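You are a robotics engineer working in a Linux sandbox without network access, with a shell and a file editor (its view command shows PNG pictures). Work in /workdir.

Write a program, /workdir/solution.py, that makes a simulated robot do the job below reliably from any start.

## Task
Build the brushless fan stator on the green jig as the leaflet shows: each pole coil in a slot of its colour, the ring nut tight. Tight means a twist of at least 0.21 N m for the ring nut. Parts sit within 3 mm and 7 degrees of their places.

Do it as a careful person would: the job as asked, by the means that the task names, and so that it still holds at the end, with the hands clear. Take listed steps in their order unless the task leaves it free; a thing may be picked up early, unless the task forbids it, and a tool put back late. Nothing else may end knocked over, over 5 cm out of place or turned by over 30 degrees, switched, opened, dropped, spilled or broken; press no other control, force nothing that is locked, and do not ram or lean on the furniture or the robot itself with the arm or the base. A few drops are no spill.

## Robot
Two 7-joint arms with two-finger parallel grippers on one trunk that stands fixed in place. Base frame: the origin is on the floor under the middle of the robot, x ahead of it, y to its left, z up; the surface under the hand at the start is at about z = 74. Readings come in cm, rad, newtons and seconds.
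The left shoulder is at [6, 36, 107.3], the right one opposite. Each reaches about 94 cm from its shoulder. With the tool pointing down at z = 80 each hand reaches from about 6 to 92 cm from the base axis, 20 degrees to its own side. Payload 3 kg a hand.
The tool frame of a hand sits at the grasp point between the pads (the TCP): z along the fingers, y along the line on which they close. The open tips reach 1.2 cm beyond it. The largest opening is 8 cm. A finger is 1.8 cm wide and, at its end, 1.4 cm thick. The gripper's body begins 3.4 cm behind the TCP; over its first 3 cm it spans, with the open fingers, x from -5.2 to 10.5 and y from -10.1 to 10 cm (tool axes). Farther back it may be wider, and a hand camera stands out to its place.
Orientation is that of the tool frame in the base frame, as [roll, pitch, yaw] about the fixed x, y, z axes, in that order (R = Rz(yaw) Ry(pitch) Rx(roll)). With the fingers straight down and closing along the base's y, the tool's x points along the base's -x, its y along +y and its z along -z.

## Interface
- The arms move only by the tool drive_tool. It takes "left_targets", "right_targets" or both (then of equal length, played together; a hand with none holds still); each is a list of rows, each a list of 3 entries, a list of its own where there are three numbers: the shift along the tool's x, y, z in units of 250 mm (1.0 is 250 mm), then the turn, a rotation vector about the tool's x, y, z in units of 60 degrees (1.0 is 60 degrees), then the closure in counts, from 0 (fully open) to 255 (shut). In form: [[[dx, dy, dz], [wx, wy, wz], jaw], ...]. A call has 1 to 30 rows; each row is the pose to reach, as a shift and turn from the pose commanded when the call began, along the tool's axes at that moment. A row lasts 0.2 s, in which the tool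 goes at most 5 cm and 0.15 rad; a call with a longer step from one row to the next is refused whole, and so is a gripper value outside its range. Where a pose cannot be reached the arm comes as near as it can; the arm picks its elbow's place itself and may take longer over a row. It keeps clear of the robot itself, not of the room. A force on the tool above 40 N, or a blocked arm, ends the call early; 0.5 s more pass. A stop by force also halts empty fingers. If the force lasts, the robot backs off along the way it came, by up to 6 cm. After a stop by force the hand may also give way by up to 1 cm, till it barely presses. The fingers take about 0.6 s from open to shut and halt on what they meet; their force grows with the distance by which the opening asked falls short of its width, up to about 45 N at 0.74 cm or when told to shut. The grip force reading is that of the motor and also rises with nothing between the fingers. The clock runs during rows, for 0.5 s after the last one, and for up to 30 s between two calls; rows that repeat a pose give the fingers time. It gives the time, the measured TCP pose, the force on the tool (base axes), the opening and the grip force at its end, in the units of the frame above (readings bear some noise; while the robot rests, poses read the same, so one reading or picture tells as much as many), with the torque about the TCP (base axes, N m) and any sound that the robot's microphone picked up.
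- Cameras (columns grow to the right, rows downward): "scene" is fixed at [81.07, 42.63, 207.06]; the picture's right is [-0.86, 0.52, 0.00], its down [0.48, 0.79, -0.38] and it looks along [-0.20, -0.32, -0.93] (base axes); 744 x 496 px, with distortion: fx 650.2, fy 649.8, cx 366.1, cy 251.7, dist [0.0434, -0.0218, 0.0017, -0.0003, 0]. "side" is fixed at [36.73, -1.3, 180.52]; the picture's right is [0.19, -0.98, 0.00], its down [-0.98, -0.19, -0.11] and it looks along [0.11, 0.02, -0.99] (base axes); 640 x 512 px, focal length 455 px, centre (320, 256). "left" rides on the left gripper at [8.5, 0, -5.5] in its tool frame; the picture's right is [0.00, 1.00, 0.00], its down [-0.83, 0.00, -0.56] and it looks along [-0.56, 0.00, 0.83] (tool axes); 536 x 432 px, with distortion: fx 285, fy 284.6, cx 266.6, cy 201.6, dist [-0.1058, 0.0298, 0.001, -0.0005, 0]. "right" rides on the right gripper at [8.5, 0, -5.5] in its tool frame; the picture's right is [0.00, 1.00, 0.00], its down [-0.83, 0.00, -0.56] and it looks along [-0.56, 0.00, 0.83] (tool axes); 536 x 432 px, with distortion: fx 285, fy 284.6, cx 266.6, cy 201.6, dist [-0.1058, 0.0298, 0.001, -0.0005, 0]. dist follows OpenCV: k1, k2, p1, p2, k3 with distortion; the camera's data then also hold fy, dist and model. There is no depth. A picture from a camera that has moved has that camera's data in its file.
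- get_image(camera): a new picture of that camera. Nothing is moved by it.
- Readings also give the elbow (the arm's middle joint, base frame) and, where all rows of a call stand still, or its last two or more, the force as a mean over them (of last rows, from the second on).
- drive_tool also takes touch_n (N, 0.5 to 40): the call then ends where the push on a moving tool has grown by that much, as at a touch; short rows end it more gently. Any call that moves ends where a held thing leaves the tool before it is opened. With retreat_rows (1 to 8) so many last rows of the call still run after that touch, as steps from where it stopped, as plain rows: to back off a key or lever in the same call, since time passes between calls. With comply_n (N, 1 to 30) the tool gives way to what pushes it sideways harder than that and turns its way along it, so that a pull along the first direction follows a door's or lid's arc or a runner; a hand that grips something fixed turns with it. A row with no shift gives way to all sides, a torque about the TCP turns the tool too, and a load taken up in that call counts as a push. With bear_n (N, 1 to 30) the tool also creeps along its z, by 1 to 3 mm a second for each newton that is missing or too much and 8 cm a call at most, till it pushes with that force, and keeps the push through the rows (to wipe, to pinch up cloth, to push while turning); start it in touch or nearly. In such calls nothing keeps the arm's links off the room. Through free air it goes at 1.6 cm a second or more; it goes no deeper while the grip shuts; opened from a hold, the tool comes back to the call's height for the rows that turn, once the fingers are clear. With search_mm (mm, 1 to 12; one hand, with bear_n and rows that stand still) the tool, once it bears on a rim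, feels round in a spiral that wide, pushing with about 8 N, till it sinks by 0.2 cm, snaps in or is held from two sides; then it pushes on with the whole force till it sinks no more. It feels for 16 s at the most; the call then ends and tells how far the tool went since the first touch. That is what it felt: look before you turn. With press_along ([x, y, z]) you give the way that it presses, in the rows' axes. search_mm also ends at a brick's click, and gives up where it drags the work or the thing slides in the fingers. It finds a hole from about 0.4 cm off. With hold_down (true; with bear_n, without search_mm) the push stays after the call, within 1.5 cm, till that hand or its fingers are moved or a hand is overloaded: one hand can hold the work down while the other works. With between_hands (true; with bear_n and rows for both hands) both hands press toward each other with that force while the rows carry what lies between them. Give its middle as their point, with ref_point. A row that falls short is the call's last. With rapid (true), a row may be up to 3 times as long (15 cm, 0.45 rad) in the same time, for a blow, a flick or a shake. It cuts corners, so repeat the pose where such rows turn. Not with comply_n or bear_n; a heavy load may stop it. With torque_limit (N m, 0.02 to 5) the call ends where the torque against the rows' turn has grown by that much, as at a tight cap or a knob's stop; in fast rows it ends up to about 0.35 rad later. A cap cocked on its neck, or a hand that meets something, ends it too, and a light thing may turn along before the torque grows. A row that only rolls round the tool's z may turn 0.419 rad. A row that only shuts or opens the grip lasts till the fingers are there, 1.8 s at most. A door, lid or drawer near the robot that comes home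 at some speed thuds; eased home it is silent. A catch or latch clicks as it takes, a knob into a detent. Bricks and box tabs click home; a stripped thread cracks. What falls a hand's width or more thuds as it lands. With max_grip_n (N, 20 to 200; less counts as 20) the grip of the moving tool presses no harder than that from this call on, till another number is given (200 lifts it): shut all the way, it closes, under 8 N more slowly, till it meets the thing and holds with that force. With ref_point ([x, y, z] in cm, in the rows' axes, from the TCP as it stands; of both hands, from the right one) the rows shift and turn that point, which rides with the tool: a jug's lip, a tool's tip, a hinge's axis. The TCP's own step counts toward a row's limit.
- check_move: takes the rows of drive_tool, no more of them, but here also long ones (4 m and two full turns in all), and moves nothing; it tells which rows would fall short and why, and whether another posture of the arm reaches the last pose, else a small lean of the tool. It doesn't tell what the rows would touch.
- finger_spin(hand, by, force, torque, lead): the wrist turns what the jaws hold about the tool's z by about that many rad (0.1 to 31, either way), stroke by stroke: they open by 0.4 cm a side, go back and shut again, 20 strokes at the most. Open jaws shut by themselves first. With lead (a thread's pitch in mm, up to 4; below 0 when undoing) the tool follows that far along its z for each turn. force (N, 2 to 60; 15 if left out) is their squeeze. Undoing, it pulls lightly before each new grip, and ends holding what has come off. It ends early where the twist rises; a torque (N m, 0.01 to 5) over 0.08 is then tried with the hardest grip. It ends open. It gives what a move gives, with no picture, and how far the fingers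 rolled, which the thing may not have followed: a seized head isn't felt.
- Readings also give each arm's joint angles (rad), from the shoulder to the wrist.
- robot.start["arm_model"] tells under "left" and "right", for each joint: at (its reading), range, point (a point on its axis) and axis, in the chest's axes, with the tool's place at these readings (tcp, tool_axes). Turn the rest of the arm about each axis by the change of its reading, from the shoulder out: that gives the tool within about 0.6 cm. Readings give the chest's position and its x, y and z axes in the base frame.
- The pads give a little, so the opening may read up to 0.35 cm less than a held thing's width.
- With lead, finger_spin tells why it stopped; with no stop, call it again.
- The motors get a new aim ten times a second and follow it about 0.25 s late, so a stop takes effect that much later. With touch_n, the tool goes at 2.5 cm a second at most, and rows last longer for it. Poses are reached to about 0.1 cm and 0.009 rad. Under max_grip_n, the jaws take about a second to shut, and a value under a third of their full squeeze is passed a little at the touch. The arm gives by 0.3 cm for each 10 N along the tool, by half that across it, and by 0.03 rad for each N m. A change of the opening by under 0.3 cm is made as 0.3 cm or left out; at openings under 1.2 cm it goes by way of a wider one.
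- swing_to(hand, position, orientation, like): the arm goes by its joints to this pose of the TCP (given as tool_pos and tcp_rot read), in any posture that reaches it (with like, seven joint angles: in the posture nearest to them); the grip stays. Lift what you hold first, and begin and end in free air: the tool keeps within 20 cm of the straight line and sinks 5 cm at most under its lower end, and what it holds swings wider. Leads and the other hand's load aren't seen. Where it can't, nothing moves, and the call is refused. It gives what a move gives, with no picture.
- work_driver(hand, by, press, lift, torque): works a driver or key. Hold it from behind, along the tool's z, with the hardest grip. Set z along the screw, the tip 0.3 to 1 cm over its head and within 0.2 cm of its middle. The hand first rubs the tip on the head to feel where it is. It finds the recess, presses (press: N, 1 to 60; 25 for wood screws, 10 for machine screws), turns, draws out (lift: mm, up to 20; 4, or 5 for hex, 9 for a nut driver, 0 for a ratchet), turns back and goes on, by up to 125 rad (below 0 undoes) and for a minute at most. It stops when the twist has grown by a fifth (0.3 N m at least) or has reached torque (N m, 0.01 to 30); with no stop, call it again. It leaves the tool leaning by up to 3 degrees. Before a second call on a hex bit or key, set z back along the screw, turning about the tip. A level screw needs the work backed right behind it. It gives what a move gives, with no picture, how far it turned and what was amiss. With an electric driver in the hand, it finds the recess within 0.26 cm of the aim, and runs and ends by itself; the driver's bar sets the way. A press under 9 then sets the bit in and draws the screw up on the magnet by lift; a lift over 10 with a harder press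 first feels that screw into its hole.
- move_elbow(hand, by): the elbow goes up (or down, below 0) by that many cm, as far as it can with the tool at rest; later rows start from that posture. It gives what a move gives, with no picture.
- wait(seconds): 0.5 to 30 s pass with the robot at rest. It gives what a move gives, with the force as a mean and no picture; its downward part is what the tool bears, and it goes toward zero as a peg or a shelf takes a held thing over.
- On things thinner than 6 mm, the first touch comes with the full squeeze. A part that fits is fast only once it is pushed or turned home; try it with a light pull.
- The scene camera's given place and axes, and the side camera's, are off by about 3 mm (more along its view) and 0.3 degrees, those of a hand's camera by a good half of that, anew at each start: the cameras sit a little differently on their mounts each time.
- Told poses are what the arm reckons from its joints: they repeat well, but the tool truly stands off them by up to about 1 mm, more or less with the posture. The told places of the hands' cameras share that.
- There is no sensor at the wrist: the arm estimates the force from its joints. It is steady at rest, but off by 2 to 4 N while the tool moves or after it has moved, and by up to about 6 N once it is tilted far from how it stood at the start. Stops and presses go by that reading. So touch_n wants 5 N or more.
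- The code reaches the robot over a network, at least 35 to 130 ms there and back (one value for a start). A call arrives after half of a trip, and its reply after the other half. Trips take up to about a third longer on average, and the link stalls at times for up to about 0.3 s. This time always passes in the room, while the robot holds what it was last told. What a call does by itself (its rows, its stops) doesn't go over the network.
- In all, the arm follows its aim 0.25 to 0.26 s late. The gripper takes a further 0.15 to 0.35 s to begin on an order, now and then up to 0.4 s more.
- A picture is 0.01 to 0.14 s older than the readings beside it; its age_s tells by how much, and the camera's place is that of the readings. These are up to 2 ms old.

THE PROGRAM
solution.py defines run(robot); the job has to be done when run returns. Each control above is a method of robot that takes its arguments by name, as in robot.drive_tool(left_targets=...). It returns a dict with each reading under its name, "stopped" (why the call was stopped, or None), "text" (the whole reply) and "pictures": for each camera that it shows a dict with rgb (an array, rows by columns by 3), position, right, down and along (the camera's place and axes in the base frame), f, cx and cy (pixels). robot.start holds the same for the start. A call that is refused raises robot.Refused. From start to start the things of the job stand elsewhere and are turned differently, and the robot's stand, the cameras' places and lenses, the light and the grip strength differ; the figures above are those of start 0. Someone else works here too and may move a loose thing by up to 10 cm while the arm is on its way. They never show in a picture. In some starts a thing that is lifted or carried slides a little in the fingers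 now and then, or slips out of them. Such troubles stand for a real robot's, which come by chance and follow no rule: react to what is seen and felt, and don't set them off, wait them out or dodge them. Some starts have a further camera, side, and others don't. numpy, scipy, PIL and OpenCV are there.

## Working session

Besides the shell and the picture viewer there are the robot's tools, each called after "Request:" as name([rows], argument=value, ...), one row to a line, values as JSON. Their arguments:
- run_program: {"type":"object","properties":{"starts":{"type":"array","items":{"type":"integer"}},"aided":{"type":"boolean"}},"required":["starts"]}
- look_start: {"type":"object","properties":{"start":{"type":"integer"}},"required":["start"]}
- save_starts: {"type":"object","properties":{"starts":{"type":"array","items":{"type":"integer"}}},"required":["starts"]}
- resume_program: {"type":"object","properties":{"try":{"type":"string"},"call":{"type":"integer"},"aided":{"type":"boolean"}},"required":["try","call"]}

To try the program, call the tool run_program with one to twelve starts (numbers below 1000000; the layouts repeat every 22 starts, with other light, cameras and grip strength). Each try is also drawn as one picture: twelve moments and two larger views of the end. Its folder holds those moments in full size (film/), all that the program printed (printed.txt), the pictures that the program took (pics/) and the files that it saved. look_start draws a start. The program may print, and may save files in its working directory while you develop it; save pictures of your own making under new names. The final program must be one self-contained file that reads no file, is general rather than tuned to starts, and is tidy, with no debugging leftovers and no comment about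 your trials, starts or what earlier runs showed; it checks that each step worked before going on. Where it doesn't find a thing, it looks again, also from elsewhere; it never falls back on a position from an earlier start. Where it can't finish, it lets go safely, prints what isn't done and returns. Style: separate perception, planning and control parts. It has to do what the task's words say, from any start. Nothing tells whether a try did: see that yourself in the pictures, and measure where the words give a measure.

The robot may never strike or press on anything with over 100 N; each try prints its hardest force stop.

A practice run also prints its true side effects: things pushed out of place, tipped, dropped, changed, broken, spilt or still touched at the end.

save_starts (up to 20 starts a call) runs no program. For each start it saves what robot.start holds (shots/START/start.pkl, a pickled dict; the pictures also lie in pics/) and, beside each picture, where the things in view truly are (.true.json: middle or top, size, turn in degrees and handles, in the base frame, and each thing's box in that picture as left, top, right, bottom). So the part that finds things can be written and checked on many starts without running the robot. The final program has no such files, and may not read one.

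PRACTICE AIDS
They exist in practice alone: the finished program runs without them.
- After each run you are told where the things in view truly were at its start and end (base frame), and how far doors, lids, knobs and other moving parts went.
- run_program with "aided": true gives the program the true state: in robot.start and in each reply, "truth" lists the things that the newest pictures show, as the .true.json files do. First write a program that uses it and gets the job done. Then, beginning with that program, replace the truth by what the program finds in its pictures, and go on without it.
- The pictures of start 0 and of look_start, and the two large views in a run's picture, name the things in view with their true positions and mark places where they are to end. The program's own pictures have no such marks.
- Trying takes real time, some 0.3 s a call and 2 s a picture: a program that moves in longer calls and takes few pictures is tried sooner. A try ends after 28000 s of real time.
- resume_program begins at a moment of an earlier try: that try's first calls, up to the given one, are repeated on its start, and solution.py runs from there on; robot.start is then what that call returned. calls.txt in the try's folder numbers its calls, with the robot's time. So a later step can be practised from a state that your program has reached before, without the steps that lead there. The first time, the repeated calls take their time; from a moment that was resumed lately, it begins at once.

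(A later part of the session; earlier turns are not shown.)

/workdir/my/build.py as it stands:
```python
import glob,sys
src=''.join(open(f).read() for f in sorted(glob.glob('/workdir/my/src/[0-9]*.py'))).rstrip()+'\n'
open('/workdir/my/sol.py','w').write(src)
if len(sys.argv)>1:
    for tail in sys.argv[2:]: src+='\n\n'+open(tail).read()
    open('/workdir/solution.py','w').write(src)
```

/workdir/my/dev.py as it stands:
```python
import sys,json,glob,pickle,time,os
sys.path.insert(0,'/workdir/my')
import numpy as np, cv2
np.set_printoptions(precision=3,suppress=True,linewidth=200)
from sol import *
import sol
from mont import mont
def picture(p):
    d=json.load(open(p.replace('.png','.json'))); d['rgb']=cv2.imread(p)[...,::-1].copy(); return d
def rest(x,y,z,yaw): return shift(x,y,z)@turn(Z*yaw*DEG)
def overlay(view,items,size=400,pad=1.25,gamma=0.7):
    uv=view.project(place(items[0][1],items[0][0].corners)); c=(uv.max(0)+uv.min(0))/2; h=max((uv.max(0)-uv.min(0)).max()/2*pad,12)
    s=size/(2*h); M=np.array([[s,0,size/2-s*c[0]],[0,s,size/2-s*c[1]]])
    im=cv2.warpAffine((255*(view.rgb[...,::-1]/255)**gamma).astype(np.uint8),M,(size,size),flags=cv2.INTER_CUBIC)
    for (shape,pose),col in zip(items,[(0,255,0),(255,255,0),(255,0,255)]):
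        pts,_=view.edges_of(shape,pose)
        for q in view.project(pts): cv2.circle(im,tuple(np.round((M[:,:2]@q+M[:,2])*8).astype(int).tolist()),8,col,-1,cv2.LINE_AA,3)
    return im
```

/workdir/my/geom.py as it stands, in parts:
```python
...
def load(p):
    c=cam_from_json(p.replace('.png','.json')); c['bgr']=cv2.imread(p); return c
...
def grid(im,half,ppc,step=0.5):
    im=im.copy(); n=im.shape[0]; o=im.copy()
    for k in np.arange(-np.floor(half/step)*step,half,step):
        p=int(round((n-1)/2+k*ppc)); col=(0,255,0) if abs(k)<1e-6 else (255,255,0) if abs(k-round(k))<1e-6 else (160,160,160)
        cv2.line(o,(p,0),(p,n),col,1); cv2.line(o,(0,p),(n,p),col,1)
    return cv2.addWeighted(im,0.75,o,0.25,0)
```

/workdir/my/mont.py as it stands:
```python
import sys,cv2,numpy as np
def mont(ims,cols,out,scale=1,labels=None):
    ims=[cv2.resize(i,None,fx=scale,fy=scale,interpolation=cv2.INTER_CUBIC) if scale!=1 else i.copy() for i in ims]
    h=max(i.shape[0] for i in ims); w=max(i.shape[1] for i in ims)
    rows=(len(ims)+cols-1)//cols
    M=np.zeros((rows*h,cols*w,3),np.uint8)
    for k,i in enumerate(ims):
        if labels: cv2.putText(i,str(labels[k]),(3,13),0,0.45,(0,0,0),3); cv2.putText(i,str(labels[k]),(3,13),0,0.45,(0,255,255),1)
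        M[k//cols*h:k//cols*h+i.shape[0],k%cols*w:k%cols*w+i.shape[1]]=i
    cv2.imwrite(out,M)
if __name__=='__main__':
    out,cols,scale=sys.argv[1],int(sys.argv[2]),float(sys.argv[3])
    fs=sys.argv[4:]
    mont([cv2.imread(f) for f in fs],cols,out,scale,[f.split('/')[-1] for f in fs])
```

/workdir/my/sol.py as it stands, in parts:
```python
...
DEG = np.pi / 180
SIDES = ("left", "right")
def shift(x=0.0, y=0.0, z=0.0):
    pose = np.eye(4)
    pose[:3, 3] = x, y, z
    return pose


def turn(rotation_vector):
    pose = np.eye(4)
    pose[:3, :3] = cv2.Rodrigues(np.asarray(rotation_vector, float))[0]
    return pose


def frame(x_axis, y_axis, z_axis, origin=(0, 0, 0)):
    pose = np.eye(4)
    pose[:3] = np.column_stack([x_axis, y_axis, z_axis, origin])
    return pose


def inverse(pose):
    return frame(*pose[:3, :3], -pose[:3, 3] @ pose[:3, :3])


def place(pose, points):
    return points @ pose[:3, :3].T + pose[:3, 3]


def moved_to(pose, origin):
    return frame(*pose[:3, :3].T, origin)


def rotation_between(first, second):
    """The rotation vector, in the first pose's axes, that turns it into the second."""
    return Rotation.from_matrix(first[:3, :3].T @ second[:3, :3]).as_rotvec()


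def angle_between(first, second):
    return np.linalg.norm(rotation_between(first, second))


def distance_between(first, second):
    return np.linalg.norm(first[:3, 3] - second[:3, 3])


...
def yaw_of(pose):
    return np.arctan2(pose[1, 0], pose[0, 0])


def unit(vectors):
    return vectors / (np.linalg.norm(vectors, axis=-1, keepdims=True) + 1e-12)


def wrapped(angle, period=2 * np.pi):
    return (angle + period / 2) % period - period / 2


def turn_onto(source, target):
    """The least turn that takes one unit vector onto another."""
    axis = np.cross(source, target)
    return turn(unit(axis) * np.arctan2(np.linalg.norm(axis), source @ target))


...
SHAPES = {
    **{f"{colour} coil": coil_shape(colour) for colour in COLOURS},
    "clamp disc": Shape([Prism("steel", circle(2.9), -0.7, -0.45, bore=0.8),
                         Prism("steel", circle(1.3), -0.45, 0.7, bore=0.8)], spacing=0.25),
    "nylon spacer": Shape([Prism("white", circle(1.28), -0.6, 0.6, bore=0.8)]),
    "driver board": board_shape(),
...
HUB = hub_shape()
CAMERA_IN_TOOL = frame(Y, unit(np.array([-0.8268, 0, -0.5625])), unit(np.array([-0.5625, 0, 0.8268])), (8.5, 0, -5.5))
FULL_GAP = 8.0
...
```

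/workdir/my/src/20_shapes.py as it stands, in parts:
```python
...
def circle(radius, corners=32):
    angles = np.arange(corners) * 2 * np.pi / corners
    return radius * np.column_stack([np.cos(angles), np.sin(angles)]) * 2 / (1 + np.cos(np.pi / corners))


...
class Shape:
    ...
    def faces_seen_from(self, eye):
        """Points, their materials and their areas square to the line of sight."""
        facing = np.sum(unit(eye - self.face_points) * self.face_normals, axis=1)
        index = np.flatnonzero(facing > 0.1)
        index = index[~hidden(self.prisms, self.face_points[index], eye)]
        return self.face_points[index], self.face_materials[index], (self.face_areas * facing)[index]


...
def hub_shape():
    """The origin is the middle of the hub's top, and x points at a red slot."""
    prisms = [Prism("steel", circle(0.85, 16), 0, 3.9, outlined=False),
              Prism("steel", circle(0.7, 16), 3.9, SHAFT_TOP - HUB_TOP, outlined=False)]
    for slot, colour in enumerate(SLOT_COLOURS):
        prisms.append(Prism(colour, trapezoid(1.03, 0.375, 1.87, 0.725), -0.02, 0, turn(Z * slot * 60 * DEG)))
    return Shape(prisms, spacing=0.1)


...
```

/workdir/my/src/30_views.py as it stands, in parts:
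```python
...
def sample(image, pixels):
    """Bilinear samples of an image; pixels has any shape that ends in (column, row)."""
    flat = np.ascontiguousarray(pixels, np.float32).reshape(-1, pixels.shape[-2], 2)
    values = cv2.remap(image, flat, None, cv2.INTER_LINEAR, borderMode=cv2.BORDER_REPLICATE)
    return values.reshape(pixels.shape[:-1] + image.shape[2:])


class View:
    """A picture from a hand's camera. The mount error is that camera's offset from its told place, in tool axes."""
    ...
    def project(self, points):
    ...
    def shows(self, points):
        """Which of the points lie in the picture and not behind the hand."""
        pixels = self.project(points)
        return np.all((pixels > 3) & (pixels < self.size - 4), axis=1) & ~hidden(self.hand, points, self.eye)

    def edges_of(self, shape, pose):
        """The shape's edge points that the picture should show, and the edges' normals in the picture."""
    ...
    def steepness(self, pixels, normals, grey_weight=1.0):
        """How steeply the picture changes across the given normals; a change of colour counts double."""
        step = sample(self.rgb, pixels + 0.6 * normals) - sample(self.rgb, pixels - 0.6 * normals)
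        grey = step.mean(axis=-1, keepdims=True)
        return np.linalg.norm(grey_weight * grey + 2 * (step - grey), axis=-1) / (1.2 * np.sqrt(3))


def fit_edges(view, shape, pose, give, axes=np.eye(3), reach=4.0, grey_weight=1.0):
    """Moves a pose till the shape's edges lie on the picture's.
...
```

```bash
cd /workdir/my; cat >> dev.py <<'E'
def targets(view,shape,pose,grey=1.0,width=1.0):
    points,normals=view.edges_of(shape,pose); pixels=view.project(points); local=place(inverse(pose),points)
    lev=sample(view.level,pixels[:,None]); offsets=np.linspace(-2.5,2.5,21)*width
    for _ in range(5):
        c=view.steepness(pixels[:,None]+offsets[:,None]*normals[:,None],normals[:,None],grey)/lev
        pull=c**2*np.exp(-.5*(offsets/width)**2)+1e-9; pixels=pixels+normals*(pull@offsets/pull.sum(1))[:,None]
    w=pull.max(1)/(pull.max(1)+.04**2)
    return local,normals,pixels,w
E
cat > t5.py <<'E'
from dev import *
from scipy.optimize import least_squares
err=np.array([0.148,-0.05,-0.129])
H=[];C=[]
for r,ns in (('004',('003','006','008','010','013','018','021','023','025','029')),('006',('015','017','019','026','039','042','044'))):
  for n in ns:
    v=View(picture(f'/workdir/runs/{r}_start0/pics/{n}_right.png'),8 if r=='004' else 2.7,err)
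    P=fit_edges(v,HUB,rest(65.77,2.96,79.6,90),[1,1,1,1e-3,1e-3,.2],grey_weight=0,reach=6)
    t=targets(v,HUB,P,0); print(r,n,P[:3,3],v.eye,len(t[0]))
    H.append((v,t))
for n in ('042','044','046','049','051','053','056','061'):
    v=View(picture(f'/workdir/runs/004_start0/pics/{n}_right.png'),8,err)
    P=fit_edges(v,SHAPES['blue coil'],rest(60.58,-18.03,75.5,2),[1,1,1,1e-3,1e-3,.2]); C.append((v,targets(v,SHAPES['blue coil'],P)))
def setcam(v,x,d): 
    v.camera=shift(*d)@v.tool@shift(*x[:3])@CAMERA_IN_TOOL@turn(x[3:6]); v.eye=v.camera[:3,3]
def res(x):
    r=[]; D=x[17:].reshape(-1,3)
    for (v,(l,n,p,w)),d in zip(H,D):
        setcam(v,x,d)
        rad=np.hypot(l[:,0],l[:,1])
        r.append(np.sum((v.project(place(rest(*x[6:10]),l*x[10]))-p)*n,1)*w*.5+0)
    for (v,(l,n,p,w)),d in zip(C,D[len(H):]):
        setcam(v,x,d)
        r.append(np.sum((v.project(place(rest(x[11],x[12],75.5,x[13]),l*x[14:17]))-p)*n,1)*w*.3)
    return np.r_[np.concatenate(r),x[:3]/.17,x[3:6]/.003,D.ravel()/.03]
x0=np.r_[err,0,0,0,65.8,2.95,79.6,90,1,60.58,-18.05,1.4,1,1,1,np.zeros(3*(len(H)+len(C)))]
s=least_squares(res,x0,loss='soft_l1',f_scale=1)
print('mount',s.x[:3],s.x[3:6]/DEG,'hub',s.x[6:11],'coil',s.x[11:17]); print(s.x[17:].reshape(-1,3).T)
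E
python3 t5.py
```

```text
004 003 [65.697  2.904 79.9  ] [60.682  2.86  92.699] 278
004 006 [65.744  2.893 80.   ] [62.241 -0.67  92.77 ] 255
004 008 [65.813  2.908 79.956] [65.84  -2.048 92.719] 261
004 010 [65.836  2.912 79.961] [69.309 -0.589 92.78 ] 250
004 013 [65.869  2.895 79.971] [70.838  2.92  92.749] 278
004 018 [65.706  2.994 79.947] [62.2    6.509 92.829] 250
004 021 [65.859  2.972 79.922] [65.632  2.95  93.199] 149
004 023 [65.605  2.968 79.939] [56.475  3.01  89.49 ] 284
004 025 [65.698  2.86  79.889] [61.166 -5.024 89.461] 285
004 029 [65.634  3.113 79.924] [59.806 10.138 89.451] 266
006 015 [65.812  2.943 80.042] [65.9   -1.388 95.649] 260
006 017 [65.802  2.93  79.928] [65.92  -1.368 90.629] 260
006 019 [65.802  2.905 79.865] [65.94  -1.358 87.349] 259
006 026 [65.827  2.918 80.034] [65.91  -1.348 95.439] 260
006 039 [65.769  2.935 80.032] [62.107  0.743 95.639] 259
006 042 [65.768  2.925 79.943] [62.127  0.773 90.689] 256
006 044 [65.743  2.92  79.854] [62.097  0.763 87.359] 257
mount [ 0.176 -0.048 -0.159] [ 0.1    0.121 -0.091] hub [65.782  2.974 79.678 89.762  1.024] coil [ 60.554 -18.07    1.325   1.007   1.004   1.019]
[[ 0.029  0.    -0.004  0.011 -0.014  0.012 -0.025 -0.002  0.027  0.018 -0.002  0.003  0.002 -0.011 -0.01  -0.023 -0.005  0.009 -0.018 -0.003  0.03   0.003 -0.028 -0.023  0.038]
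 [ 0.041  0.005 -0.001  0.03   0.102  0.007 -0.013 -0.011 -0.019 -0.011 -0.018 -0.014  0.001  0.006 -0.011 -0.005  0.     0.015 -0.013  0.046 -0.025 -0.016  0.012 -0.011  0.006]
 [ 0.018 -0.003  0.002  0.003  0.003  0.004  0.004 -0.005  0.005  0.012 -0.004 -0.005 -0.014  0.001 -0.002 -0.011 -0.008  0.001 -0.007  0.018  0.004  0.003 -0.003  0.    -0.003]]
```

```bash
cd /workdir; sed -i 's/trapezoid(1.03, 0.375, 1.87, 0.725), -0.02, 0, turn/trapezoid(1.055, 0.384, 1.915, 0.742), 0, 0.06, turn/' my/src/20_shapes.py; python3 - <<'E'
p='/workdir/my/src/20_shapes.py'; s=open(p).read()
s=s.replace("0.742), 0, 0.06, turn","0.742), 0.05, 0.06, turn"); open(p,'w').write(s)
E
python3 my/build.py; cd my; cat >> dev.py <<'E'
def kind_of(name): return name.replace(' pole','')
def truths(p):
    return [(kind_of(t['name']),rest(*t['centre'],t['yaw'])) for t in json.load(open(p.replace('.png','.true.json')))['things'] if kind_of(t['name']) in SHAPES]
E
cat > t6.py <<'E'
from dev import *
import matplotlib; matplotlib.use('Agg'); import matplotlib.pyplot as plt
D={}
for s in range(30):
  for side in SIDES:
    p=f'/workdir/shots/{s}/pics/000_{side}.png'; v=View(picture(p),8,np.zeros(3))
    g=np.array([(x,y,74.) for x in np.arange(45,85,1.) for y in np.arange(-35,30,1.)]); g=g[v.shows(g)]
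    c=sample(v.rgb,v.project(g)); tab=np.median(c,0)
    if s%3==0: print(s,side,tab,len(g))
    D.setdefault('table',[]).append(c[::20]/tab)
    for k,P in truths(p):
        sh=SHAPES[k]
        if not v.shows(place(P,sh.corners)).all() or np.linalg.norm(v.eye-P[:3,3])>48: continue
        P=fit_edges(v,sh,P,[.3,.3,.01,1e-3,1e-3,.03],reach=2.5)
        pts,m,a=sh.faces_seen_from(place(inverse(P),v.eye)); c=sample(v.rgb,v.project(place(P,pts)))/tab
        for mm in set(m): 
            i=np.flatnonzero(m==mm); i=np.random.choice(i,25,p=a[i]/a[i].sum())
            D.setdefault(mm if mm!='steel' else mm+k[-4:],[]).append(c[i])
fig,ax=plt.subplots(2,2,figsize=(16,14)); cols=dict(table='c',red='r',yellow='y',blue='b',copper='saddlebrown',steelcoil='gray',steeldisc='m',white='pink',board='g',black='k',brass='orange')
for k,c in D.items():
    c=np.concatenate(c); L=np.log(c+.08); a=L[:,0]-L[:,1]; b=L[:,2]-L[:,1]; l=L.mean(1)-np.log(1.08)
    j=0 if k in('red','yellow','blue','copper','board','brass','table') else 1
    ax[j,0].scatter(a,b,s=4,c=cols[k],label=k); ax[j,1].scatter(np.arctan2(b,a)/DEG if j==0 else a,l,s=4,c=cols[k])
    print(k,len(c),np.percentile(l,[5,50,95]))
for a in ax.ravel(): a.grid()
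ax[0,0].legend();ax[1,0].legend(); plt.tight_layout(); plt.savefig('a.png',dpi=80)
E
python3 t6.py
```

```text
Traceback (most recent call last):
  File "/workdir/my/t6.py", line 2, in <module>
    import matplotlib; matplotlib.use('Agg'); import matplotlib.pyplot as plt
    ^^^^^^^^^^^^^^^^^
ModuleNotFoundError: No module named 'matplotlib'
```

View /workdir/my/a.png

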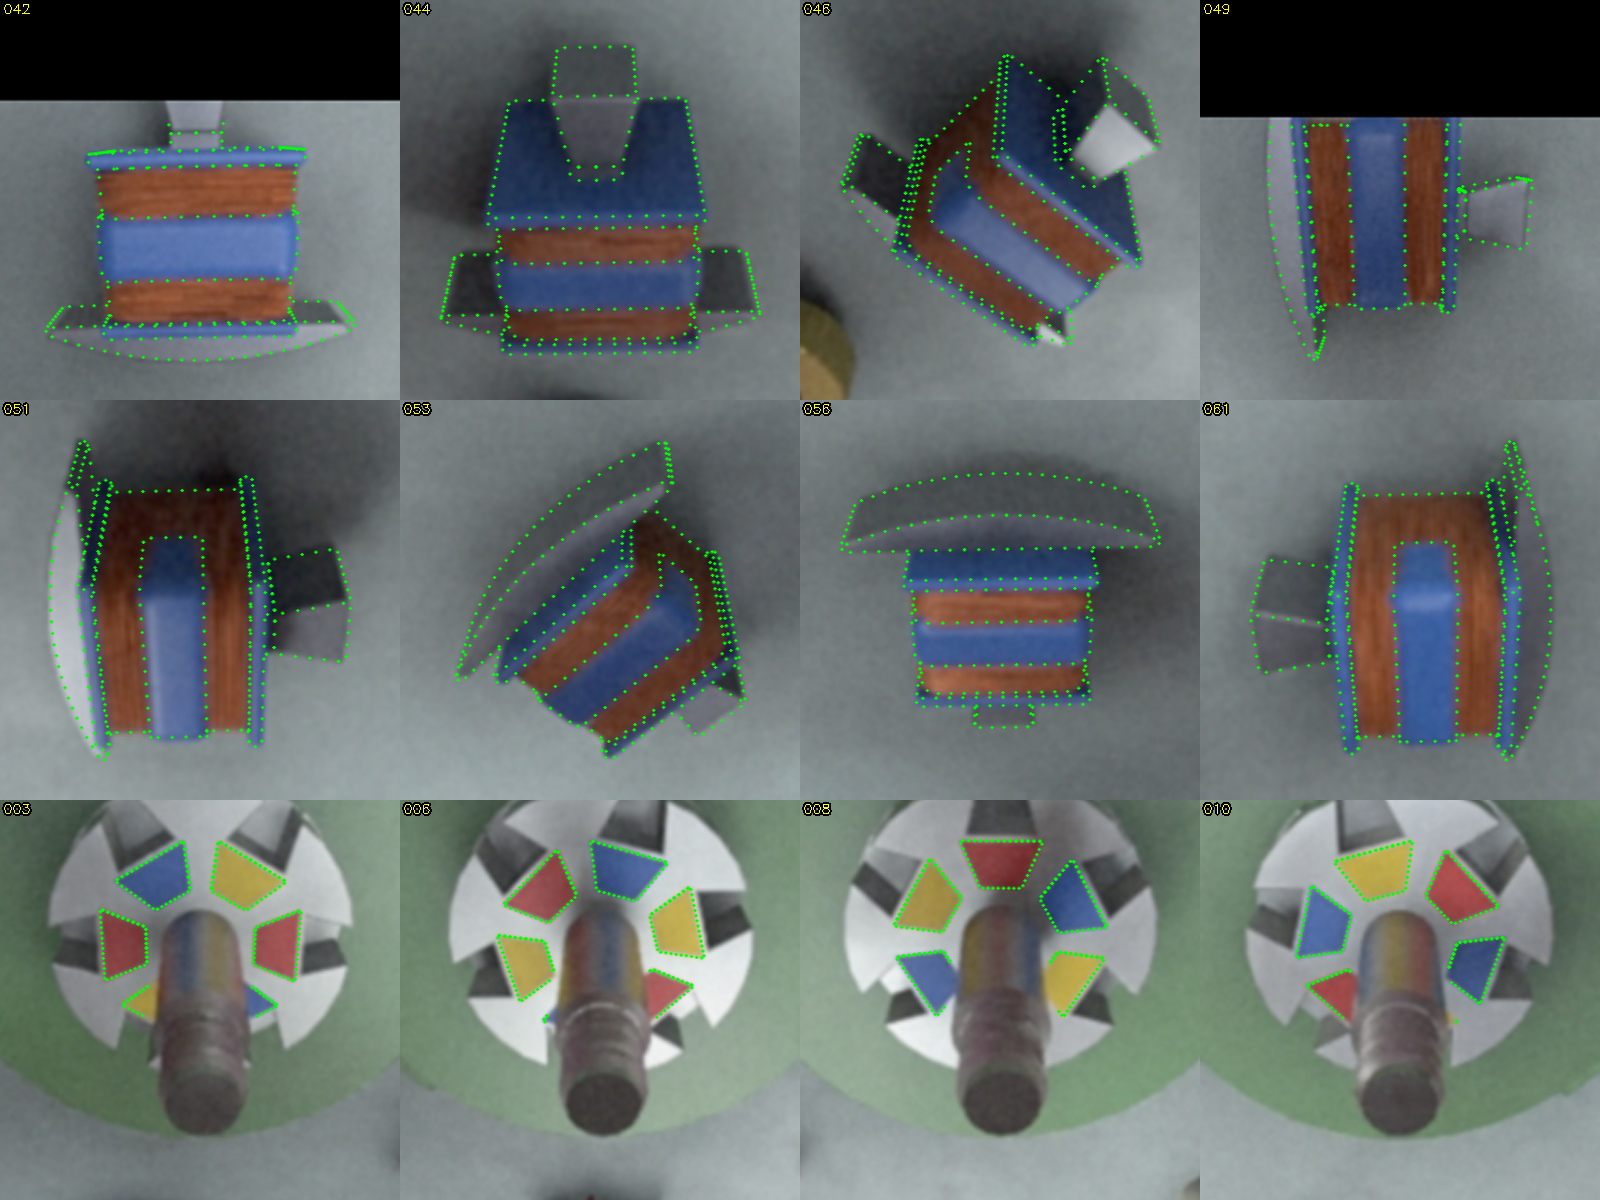

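```bash
cd /workdir/my; cat >> dev.py <<'E'
def scatter(sets,xr,yr,xs,ys,size=700):
    im=np.full((size,size,3),255,np.uint8)
    f=lambda x,y:(int((x-xr[0])/(xr[1]-xr[0])*size),int((yr[1]-y)/(yr[1]-yr[0])*size))
    for x in np.arange(np.ceil(xr[0]/xs)*xs,xr[1],xs): cv2.line(im,f(x,yr[0]),f(x,yr[1]),(220,220,220)); cv2.putText(im,f'{x:.3g}',(f(x,0)[0],size-3),0,.4,(0,0,0))
    for y in np.arange(np.ceil(yr[0]/ys)*ys,yr[1],ys): cv2.line(im,f(xr[0],y),f(xr[1],y),(220,220,220)); cv2.putText(im,f'{y:.3g}',(2,f(0,y)[1]),0,.4,(0,0,0))
    for x,y,c in sets:
        for a,b in zip(x,y): cv2.circle(im,f(a,b),1,c,-1)
    return im
E
python3 - <<'E'
s=open('t6.py').read().replace("import matplotlib; matplotlib.use('Agg'); import matplotlib.pyplot as plt\n","")
s=s[:s.index('fig,ax')]+'''
cols=dict(table=(255,255,0),red=(0,0,255),yellow=(0,220,220),blue=(255,0,0),copper=(20,70,140),steelcoil=(128,128,128),steeldisc=(255,0,255),white=(200,180,255),board=(0,160,0),black=(0,0,0),brass=(0,150,255))
S=[[],[],[],[]]
for k,c in D.items():
    c=np.concatenate(c); L=np.log(c+.08); a=L[:,0]-L[:,1]; b=L[:,2]-L[:,1]; l=L.mean(1)-np.log(1.08)
    j=0 if k in('red','yellow','blue','copper','board','brass','table') else 1
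    S[2*j].append((a,b,cols[k])); S[2*j+1].append((np.arctan2(b,a)/DEG if j==0 else a,l,cols[k]))
    print(k,len(c),np.percentile(l,[5,50,95]))
mont([scatter(S[0],(-1.5,2),(-2,1.5),.5,.5),scatter(S[1],(-180,180),(-2,1.2),30,.5),scatter(S[2],(-.6,.8),(-.6,.8),.2,.2),scatter(S[3],(-.6,.8),(-2,1.2),.2,.5)],2,'a.png')
'''
open('t6.py','w').write(s)
E
python3 t6.py
```

```text
0 left [133.252 148.973 147.361] 1679
0 right [115.424 128.74  129.816] 2376
3 left [144.232 148.115 144.27 ] 1830
3 right [157.776 167.7   163.108] 2097
6 left [ 97.415 106.066 102.626] 1613
6 right [120.284 124.187 114.745] 1861
9 left [135.519 136.084 133.474] 1908
9 right [152.622 152.917 141.673] 1701
12 left [127.11  131.929 125.388] 1580
12 right [160.304 172.02  166.08 ] 2201
15 left [117.176 125.437 120.789] 1922
15 right [139.696 145.169 138.159] 1987
18 left [115.798 116.439 110.002] 1858
18 right [125.24  134.247 130.501] 2176
21 left [158.234 163.347 149.461] 1755
21 right [139.366 140.16  131.711] 2389
24 left [119.004 128.439 117.608] 1949
24 right [135.463 139.657 125.685] 1851
27 left [112.186 121.82  122.344] 1922
27 right [120.509 131.786 127.187] 2001
table 5664 [-0.59  -0.004  0.172]
copper 2950 [-1.157 -0.479 -0.13 ]
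steelcoil 2950 [-0.937 -0.309  0.227]
yellow 1175 [-0.906 -0.108  0.181]
blue 925 [-0.953 -0.209  0.043]
white 400 [-0.235  0.363  0.603]
red 850 [-1.116 -0.335 -0.043]
brass 550 [-0.626 -0.148  0.458]
steeldisc 525 [-0.363  0.096  0.534]
board 400 [-0.662 -0.458 -0.056]
black 400 [-1.403 -0.733 -0.373]
```

View /workdir/my/a.png

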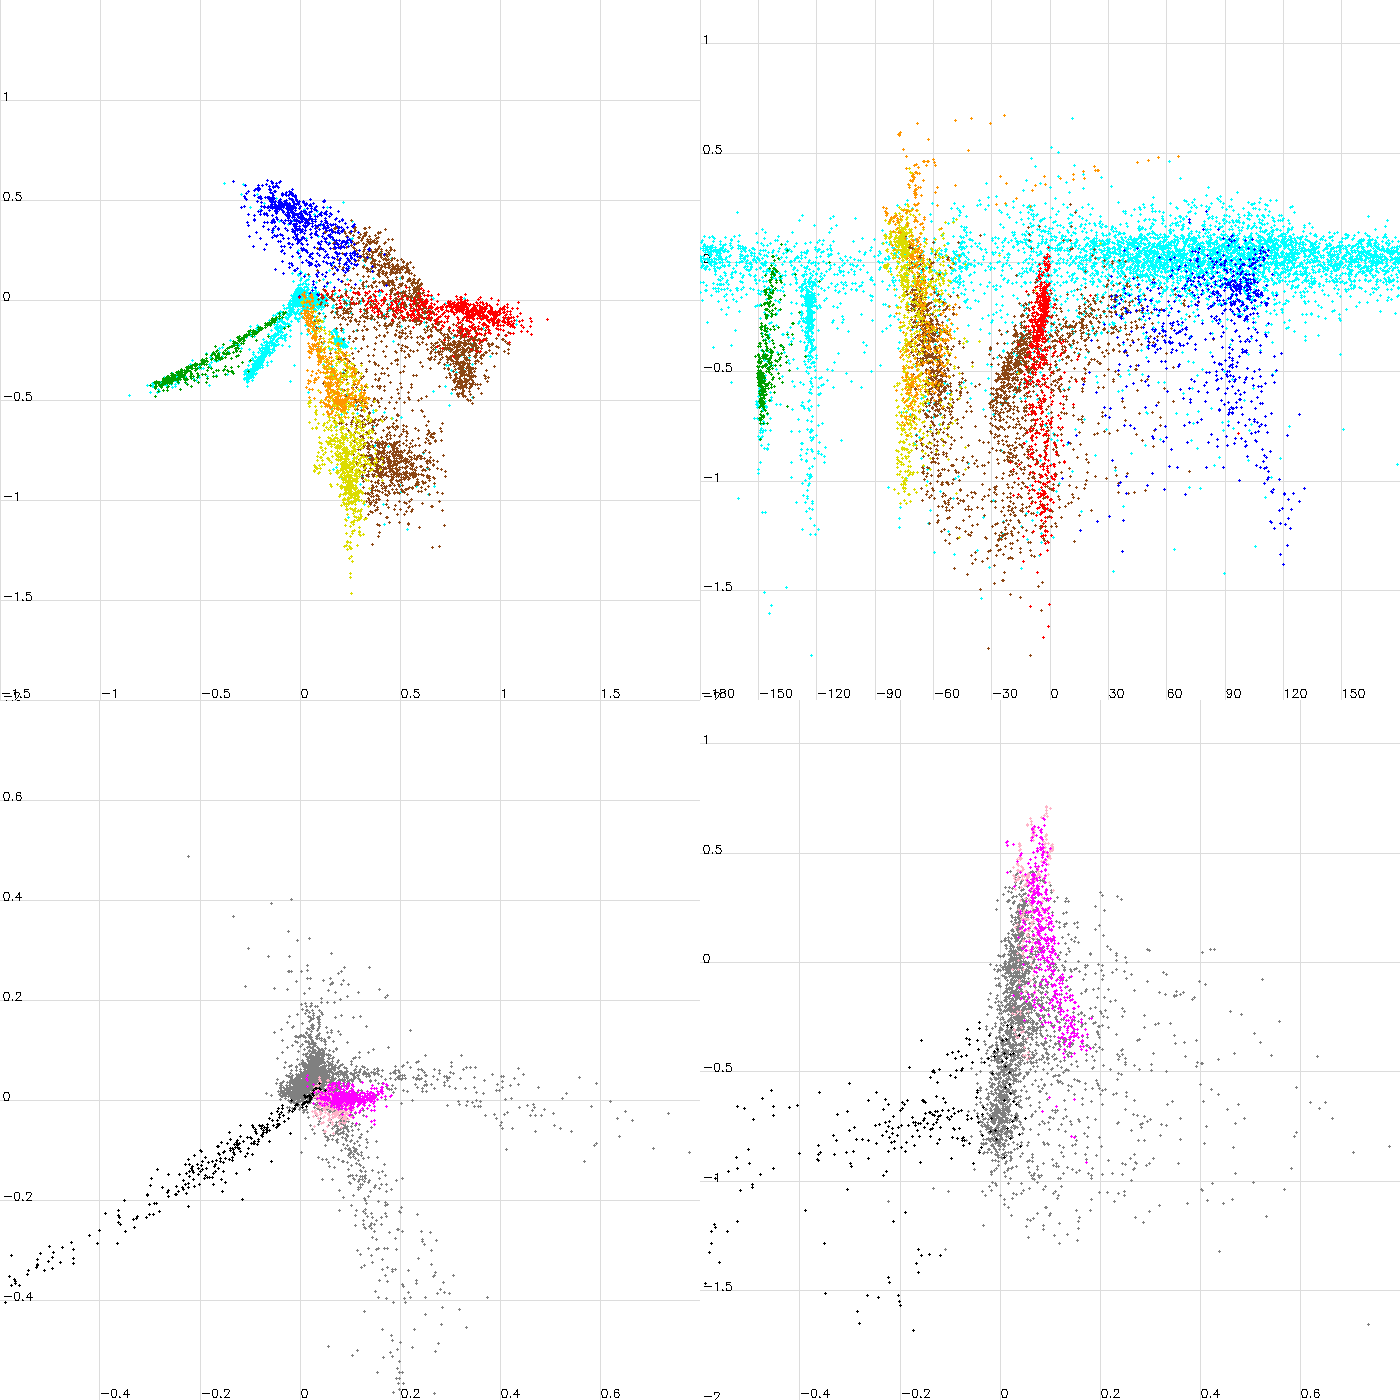

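```bash
cd /workdir; python3 - <<'E'
import pickle,numpy as np
L=pickle.load(open('my/layouts.pkl','rb'))
P=np.array([t['centre'] for l in L.values() for t in l.values() if any(k in t['name'] for k in('coil','disc','spacer','board','nut')) and 'size' in t])
print(P.min(0),P.max(0))
print(sorted(set(t['name'] for l in L.values() for t in l.values())))
for i,l in L.items():
    print(i,[t['centre'][:2] for t in l.values() if t['name']=='stator hub'],[(t['name'],t['centre'][:2]) for t in l.values() if 'size' in t and not any(k in t['name'] for k in('pole coil','clamp disc','nylon','driver board','ring nut','hub'))][:2])
E
cat > my/src/50_reach.py <<'E'

# ======================================================================================================================
# Planning
# ======================================================================================================================

SHOULDER = {"left": np.array([6.0, 36.0, 107.3]), "right": np.array([6.0, -36.0, 107.3])}
MID_ROLL = {"left": -45 * DEG, "right": 45 * DEG}
UPPER_ARM, FOREARM, FOREARM_KINK, WRIST_OFFSET, HAND_LENGTH = 32.66, 39.28, 12.1 * DEG, 8.8, 20.7
HAND_DOWN = frame(-X, Y, -Z)


def hand_pose(position, yaw=0.0):
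    """Fingers straight down; the camera looks toward the yaw."""
    return shift(*position) @ turn(Z * yaw) @ HAND_DOWN


def bearing(side, position):
    away = position[:2] - SHOULDER[side][:2]
    return np.arctan2(away[1], away[0])


def posture(side, tool):
    """With the elbow up: the reach to spare, the wrist's roll from the middle of its range, and its bend."""
    fingers = tool[:3, 2]
    flange = tool[:3, 3] - HAND_LENGTH * fingers - SHOULDER[side]
    forearm = unit(flange)
    for _ in range(3):
        outward = unit(forearm - (forearm @ fingers) * fingers)
        wrist = flange - WRIST_OFFSET * outward
        span = np.linalg.norm(wrist)
        dip = FOREARM_KINK + np.arccos(min(1, (span ** 2 + FOREARM ** 2 - UPPER_ARM ** 2) / (2 * span * FOREARM)))
        line = wrist / span
        forearm = line * np.cos(dip) - unit(Z - line[2] * line) * np.sin(dip)
    roll = np.arctan2(-outward @ tool[:3, 1], -outward @ tool[:3, 0])
    return UPPER_ARM + FOREARM - span, wrapped(roll - MID_ROLL[side]), np.arccos(forearm @ fingers)


def strain(side, tool):
    """A cost for how awkward a pose is for an arm; infinite where it is out of reach."""
    spare, roll, bend = posture(side, tool)
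    if spare < 0.5 or abs(roll) > 160 * DEG or bend < 20 * DEG:
        return np.inf
    return 3 / spare + max(0, abs(roll) - 110 * DEG) / (40 * DEG) + 0.2 * abs(roll)


def lean_of(tool):
    """The turn that takes the fingers from straight down to where they point, as a rotation vector."""
    return rotation_between(np.eye(4), turn_onto(-Z, tool[:3, 2]))


def hand_yaw(tool):
    return yaw_of(turn(-lean_of(tool)) @ tool @ HAND_DOWN)


def glide(side, start, end, step, step_angle=0.13):
    """Poses along the straight line to the end, rolling the way round that the wrist has room for."""
    way_round = (posture(side, end)[1] - posture(side, start)[1]
                 + bearing(side, end[:3, 3]) - bearing(side, start[:3, 3]))
    yaw, lean = hand_yaw(start), lean_of(start)
    yaw_change = way_round + wrapped(hand_yaw(end) - yaw - way_round)
    lean_change = lean_of(end) - lean
    sweep = abs(yaw_change) + np.linalg.norm(lean_change)
    count = int(np.ceil(max(distance_between(start, end) / step, sweep / step_angle, 1)))
    return [moved_to(turn(lean + part * lean_change) @ turn(Z * (yaw + part * yaw_change)) @ HAND_DOWN,
                     start[:3, 3] + part * (end[:3, 3] - start[:3, 3])) for part in np.arange(1, count + 1) / count]


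def raised(pose, by):
    return shift(z=by) @ pose


def at_height(pose, z):
    return raised(pose, z - pose[2, 3])

E
cat > my/src/70_arm.py <<'E'

# ======================================================================================================================
# Control
# ======================================================================================================================

class Setback(Exception):
    """A step didn't work; the caller looks at how things stand and tries again."""


class Arm:
    """Moves one arm through poses. Every call starts from the measured pose, so errors don't add up."""

    MAX_ROWS, MAX_TURN = 28, 2.6

    def __init__(self, robot, side):
        self.robot, self.side = robot, side
        self.jaw = 0
        self.mount_error = np.zeros(3)
        self.read(robot.start)

    def read(self, reply):
        self.pose = shift(*reply[f"{self.side}_tool_pos"])
        self.pose[:3, :3] = Rotation.from_euler("xyz", reply[f"{self.side}_tcp_rot"]).as_matrix()
        self.gap = reply[f"{self.side}_finger_gap"]
        self.force = np.array(reply[f"{self.side}_wrist_force"])
        return reply

    def rows(self, poses):
        return [[(place(inverse(self.pose), pose[:3, 3]) / 25).tolist(),
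                 (rotation_between(self.pose, pose) / (60 * DEG)).tolist(), self.jaw] for pose in poses]

    def drive(self, poses, **options):
        """Runs through the poses in as few calls as may be; returns why the robot stopped early, or None."""
        poses = list(poses)
        while poses:
            count = len(list(itertools.takewhile(lambda pose: angle_between(self.pose, pose) < self.MAX_TURN,
                                                 poses[:self.MAX_ROWS])))
            if distance_between(self.pose, poses[0]) > 4.95 or angle_between(self.pose, poses[0]) > 0.149:
                return "the arm fell short"
            reply = self.read(self.robot.drive_tool(**{f"{self.side}_targets": self.rows(poses[:count])}, **options))
            if reply["stopped"]:
                return reply["stopped"]
            poses = poses[count:]
        return None

    def follow(self, waypoints, step=4.0, settle=2):
        """Goes through free air along straight lines, and checks that the hand got there."""
        poses = [self.pose]
        for waypoint in waypoints:
            poses += glide(self.side, poses[-1], waypoint, step)
        stopped = self.drive(poses[1:] + poses[-1:] * settle)
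        if stopped:
            raise Setback(stopped)
        if distance_between(self.pose, poses[-1]) > 0.6 or angle_between(self.pose, poses[-1]) > 0.04:
            raise Setback(f"the {self.side} arm fell short")

    def trim(self, target, within=0.025):
        """Takes out what is left of the last move's error."""
        for _ in range(3):
            if distance_between(self.pose, target) < within and angle_between(self.pose, target) < 0.006:
                break
            self.follow([target])

    def feel(self, target, step=0.4):
        """Goes slowly toward the target and stops at a touch; returns whether there was one."""
        stopped = self.drive(glide(self.side, self.pose, target, step), touch_n=6)
        if stopped and "force on the tool changed" not in stopped:
            raise Setback(stopped)
        return bool(stopped)

    def open_to(self, gap):
        self.jaw = int(round(255 * (1 - gap / FULL_GAP)))
        self.drive([self.pose] * 2)

    def shut(self):
        self.jaw = 255
        self.drive([self.pose])

    def look(self):
        picture = self.robot.get_image(camera=self.side)["pictures"][self.side]
        return View(picture, self.gap, self.mount_error)

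E
cat > my/collect.py <<'E'
def run(robot):
    import json, time
    arms = {s: Arm(robot, s) for s in SIDES}
    truth = {}
    log = []
    def snap(arm, tag):
        r = robot.get_image(camera=arm.side)
        for t in r.get("truth", []):
            if "size" in t: truth[(t["name"], tuple(t["centre"]))] = t
        log.append(dict(tag=tag, side=arm.side, gap=arm.gap, pos=np.asarray(r["pictures"][arm.side]["position"]).tolist()))
    def go(arm, w):
        t = time.time()
        try: arm.follow(w)
        except Setback as e: print("SETBACK", e)
        j = arm.last[arm.side + "_joint angles"]
        print(arm.side, np.round(w[-1][:3, 3], 1), "err", np.round(arm.pose[:3, 3] - w[-1][:3, 3], 2), round(angle_between(arm.pose, w[-1]), 3), "posture", np.round(posture(arm.side, w[-1]), 2), "j", j, "t", arm.last["t"], round(time.time() - t, 1))
    old = Arm.read
    def read(self, reply): self.last = reply; return old(self, reply)
    Arm.read = read
    sign = dict(left=1, right=-1)
    for x in (42, 68):
        for s, a in arms.items():
            go(a, [hand_pose((x, 22 * sign[s], 106))]); snap(a, "survey")
    for s, a in arms.items(): go(a, [hand_pose((45, 50 * sign[s], 108))])
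    hub = np.array([t["centre"] for t in truth.values() if t["name"] == "stator hub"][0])
    for s, a in arms.items():
        az = bearing(s, hub)
        for d in (-100, 0, 100):
            p = hand_pose((hub[0], hub[1], 88.5), az + MID_ROLL[s] + d * DEG)
            go(a, [at_height(p, 95), p] if d == -100 else [p]); snap(a, "hub")
        for t in list(truth.values()):
            if not any(k in t["name"] for k in ("pole coil", "clamp disc", "nylon spacer", "driver board", "ring nut")): continue
            c = np.array(t["centre"])
            if min(SIDES, key=lambda q: np.linalg.norm(c - SHOULDER[q])) != s: continue
            az = bearing(s, c); d = np.linalg.norm((c - SHOULDER[s])[:2]); back = max(0, d - 76)
            go(a, [hand_pose((c[0] - back * np.cos(az), c[1] - back * np.sin(az), 89), az)]); snap(a, t["name"])
        go(a, [at_height(a.pose, 100), hand_pose((45, 50 * sign[s], 108))])
    json.dump(dict(log=log, truth=list(truth.values())), open("log.json", "w"))
E
python3 my/build.py my/collect.py
```

```text
[ 38.1 -51.9  74.6] [89.4 35.7 75.5]
['blue pole coil', 'clamp disc', 'driver board', 'nylon spacer', 'red pole coil', 'ring nut', 'rotor ring', 'spares box back wall', 'spares box left back ear', 'spares box left lid wing', 'spares box lid', 'spares box lid flap', 'spares box right back ear', 'spares box right lid wing', 'stator hub', 'top cover', 'wooden stator ring', 'wound fan stator', 'yellow pole coil']
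0 [[65.7, 3.0]] [('top cover', [61.9, -42.5]), ('rotor ring', [76.7, -34.5])]
1 [[70.7, -7.0]] []
2 [[65.7, -17.0]] []
3 [[65.7, -2.0]] [('top cover', [61.9, -47.5]), ('rotor ring', [76.7, -39.5])]
4 [[65.7, -7.0]] [('rotor ring', [76.7, -44.5])]
5 [[75.7, -2.0]] []
6 [[65.7, -12.0]] [('top cover', [61.9, -57.5])]
7 [[75.7, -17.0]] []
8 [[65.7, 3.0]] [('rotor ring', [76.7, -34.5])]
9 [[65.7, -12.0]] []
10 [[75.7, -2.0]] [('top cover', [71.9, -47.5])]
11 [] []
12 [[65.7, -12.0]] []
13 [[65.7, -17.0]] [('top cover', [61.9, -62.5]), ('rotor ring', [76.7, -54.5])]
14 [[65.7, -7.0]] [('top cover', [61.9, -52.5]), ('rotor ring', [76.7, -44.5])]
15 [[65.7, -2.0]] []
16 [[65.7, -17.0]] [('top cover', [61.9, -62.5])]
17 [[65.7, -17.0]] [('top cover', [61.9, -62.5])]
18 [[70.7, -12.0]] []
19 [[65.7, 3.0]] [('top cover', [61.9, -42.5]), ('rotor ring', [76.7, -34.5])]
20 [[70.7, -2.0]] [('top cover', [66.9, -47.5]), ('rotor ring', [81.7, -39.5])]
21 [[75.7, -7.0]] []
```

Request:
run_program(starts=[3,5], aided=true)

```text
start 3: the program crashed; ended at 0 s after 0 calls; force stops 0; side effects: none; picture: runs/007_start3/film.png
truly, at the start (base frame, cm): red pole coil middle [77.8, 8.8, 75.5], turned 25.0 degrees; yellow pole coil middle [66.2, 17.2, 75.5], turned 82.0 degrees; blue pole coil middle [75.0, -12.7, 75.5], turned -31.0 degrees; red pole coil middle [43.7, 12.8, 75.5], turned 28.0 degrees; yellow pole coil middle [77.1, 18.1, 75.5], turned 9.0 degrees; blue pole coil middle [51.9, 3.4, 75.5], turned 133.0 degrees; clamp disc middle [46.1, -26.6, 74.7], turned -176.0 degrees; nylon spacer middle [57.1, -22.0, 74.6], turned -138.0 degrees; driver board middle [74.2, -24.8, 74.7], turned 120.0 degrees; ring nut middle [49.9, -15.7, 74.7],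 turned -32.0 degrees; spares box lid flap middle [44.7, 31.9, 74.1], turned to 0.0 degrees (shut 90.0, open 0.0); stator hub middle [65.7, -2.0, 80.0], turned -90.0 degrees; spares box left lid wing middle [55.2, 41.2, 74.1], turned to 0.0 degrees (shut 90.0, open 0.0); top cover middle [61.9, -47.5, 76.0], turned -90.0 degrees; spares box lid middle [44.7, 41.5, 74.1], turned to 0.0 degrees (shut 90.0, open 0.0); rotor ring middle [76.7, -39.5, 74.8], turned -90.0 degrees
truly, at the end (base frame, cm): red pole coil middle [77.8, 8.8, 75.5], turned 25.0 degrees; yellow pole coil middle [66.2, 17.2, 75.5], turned 82.0 degrees; blue pole coil middle [75.0, -12.7, 75.5], turned -31.0 degrees; red pole coil middle [43.7, 12.8, 75.5], turned 28.0 degrees; yellow pole coil middle [77.1, 18.1, 75.5], turned 9.0 degrees; blue pole coil middle [51.9, 3.4, 75.5], turned 133.0 degrees; clamp disc middle [46.1, -26.6, 74.7], turned -176.0 degrees; nylon spacer middle [57.1, -22.0, 74.6], turned -138.0 degrees; driver board middle [74.2, -24.8, 74.7], turned 120.0 degrees; ring nut middle [49.9, -15.7, 74.7], turned -32.0 degrees; spares box lid flap middle [44.7, 31.9, 74.1], turned to 0.0 degrees (shut 90.0, open 0.0); stator hub middle [65.7, -2.0, 80.0], turned -90.0 degrees; spares box left lid wing middle [55.2, 41.2, 74.1], turned to 0.0 degrees (shut 90.0, open 0.0); top cover middle [61.9, -47.5, 76.0], turned -90.0 degrees; spares box lid middle [44.7, 41.5, 74.1], turned to 0.0 degrees (shut 90.0, open 0.0); rotor ring middle [76.7, -39.5, 74.8], turned -90.0 degrees
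truly, parts that move: spares box lid flap turns from 90 (shut) to 0 (open) degrees: 0 at the start, 0 to 0 on the way, 0 at the end; spares box left lid wing turns from 90 (shut) to 0 (open) degrees: 0 at the start, 0 to 0 on the way, 0 at the end; spares box lid turns from 90 (shut) to 0 (open) degrees: 0 at the start, 0 to 0 on the way, 0 at the end
Traceback (most recent call last):
KeyError: 'run'

start 5: the program crashed; ended at 0 s after 0 calls; force stops 0; side effects: none; picture: runs/007_start5/film.png
truly, at the start (base frame, cm): red pole coil middle [68.4, -12.5, 75.5], turned -77.0 degrees; yellow pole coil middle [70.8, 21.2, 75.5], turned -19.0 degrees; blue pole coil middle [54.9, 15.3, 75.5], turned 140.0 degrees; red pole coil middle [85.5, 0.7, 75.5], turned -159.0 degrees; yellow pole coil middle [84.6, 24.1, 75.5], turned 33.0 degrees; blue pole coil middle [60.7, 6.2, 75.5], turned 141.0 degrees; clamp disc middle [52.7, -22.5, 74.7], turned -131.0 degrees; nylon spacer middle [71.8, 8.1, 74.6], turned -110.0 degrees; driver board middle [80.4, -23.7, 74.7], turned 80.0 degrees; ring nut middle [70.3, -28.4, 74.7], turned -175.0 degrees; spares box lid flap middle [54.7, 31.9, 74.1], turned to 0.0 degrees (shut 90.0, open 0.0); stator hub middle [75.7, -2.0, 80.0], turned -90.0 degrees
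truly, at the end (base frame, cm): red pole coil middle [68.4, -12.5, 75.5], turned -77.0 degrees; yellow pole coil middle [70.8, 21.2, 75.5], turned -19.0 degrees; blue pole coil middle [54.9, 15.3, 75.5], turned 140.0 degrees; red pole coil middle [85.5, 0.7, 75.5], turned -159.0 degrees; yellow pole coil middle [84.6, 24.1, 75.5], turned 33.0 degrees; blue pole coil middle [60.7, 6.2, 75.5], turned 141.0 degrees; clamp disc middle [52.7, -22.5, 74.7], turned -131.0 degrees; nylon spacer middle [71.8, 8.1, 74.6], turned -110.0 degrees; driver board middle [80.4, -23.7, 74.7], turned 80.0 degrees; ring nut middle [70.3, -28.4, 74.7], turned -175.0 degrees; spares box lid flap middle [54.7, 31.9, 74.1], turned to 0.0 degrees (shut 90.0, open 0.0); stator hub middle [75.7, -2.0, 80.0], turned -90.0 degrees
truly, parts that move: spares box lid flap turns from 90 (shut) to 0 (open) degrees: 0 at the start, 0 to 0 on the way, 0 at the end
Traceback (most recent call last):
KeyError: 'run'
```

```bash
cd /workdir; python3 my/build.py run my/collect.py; grep -c "def run" solution.py
```

```text
1
```

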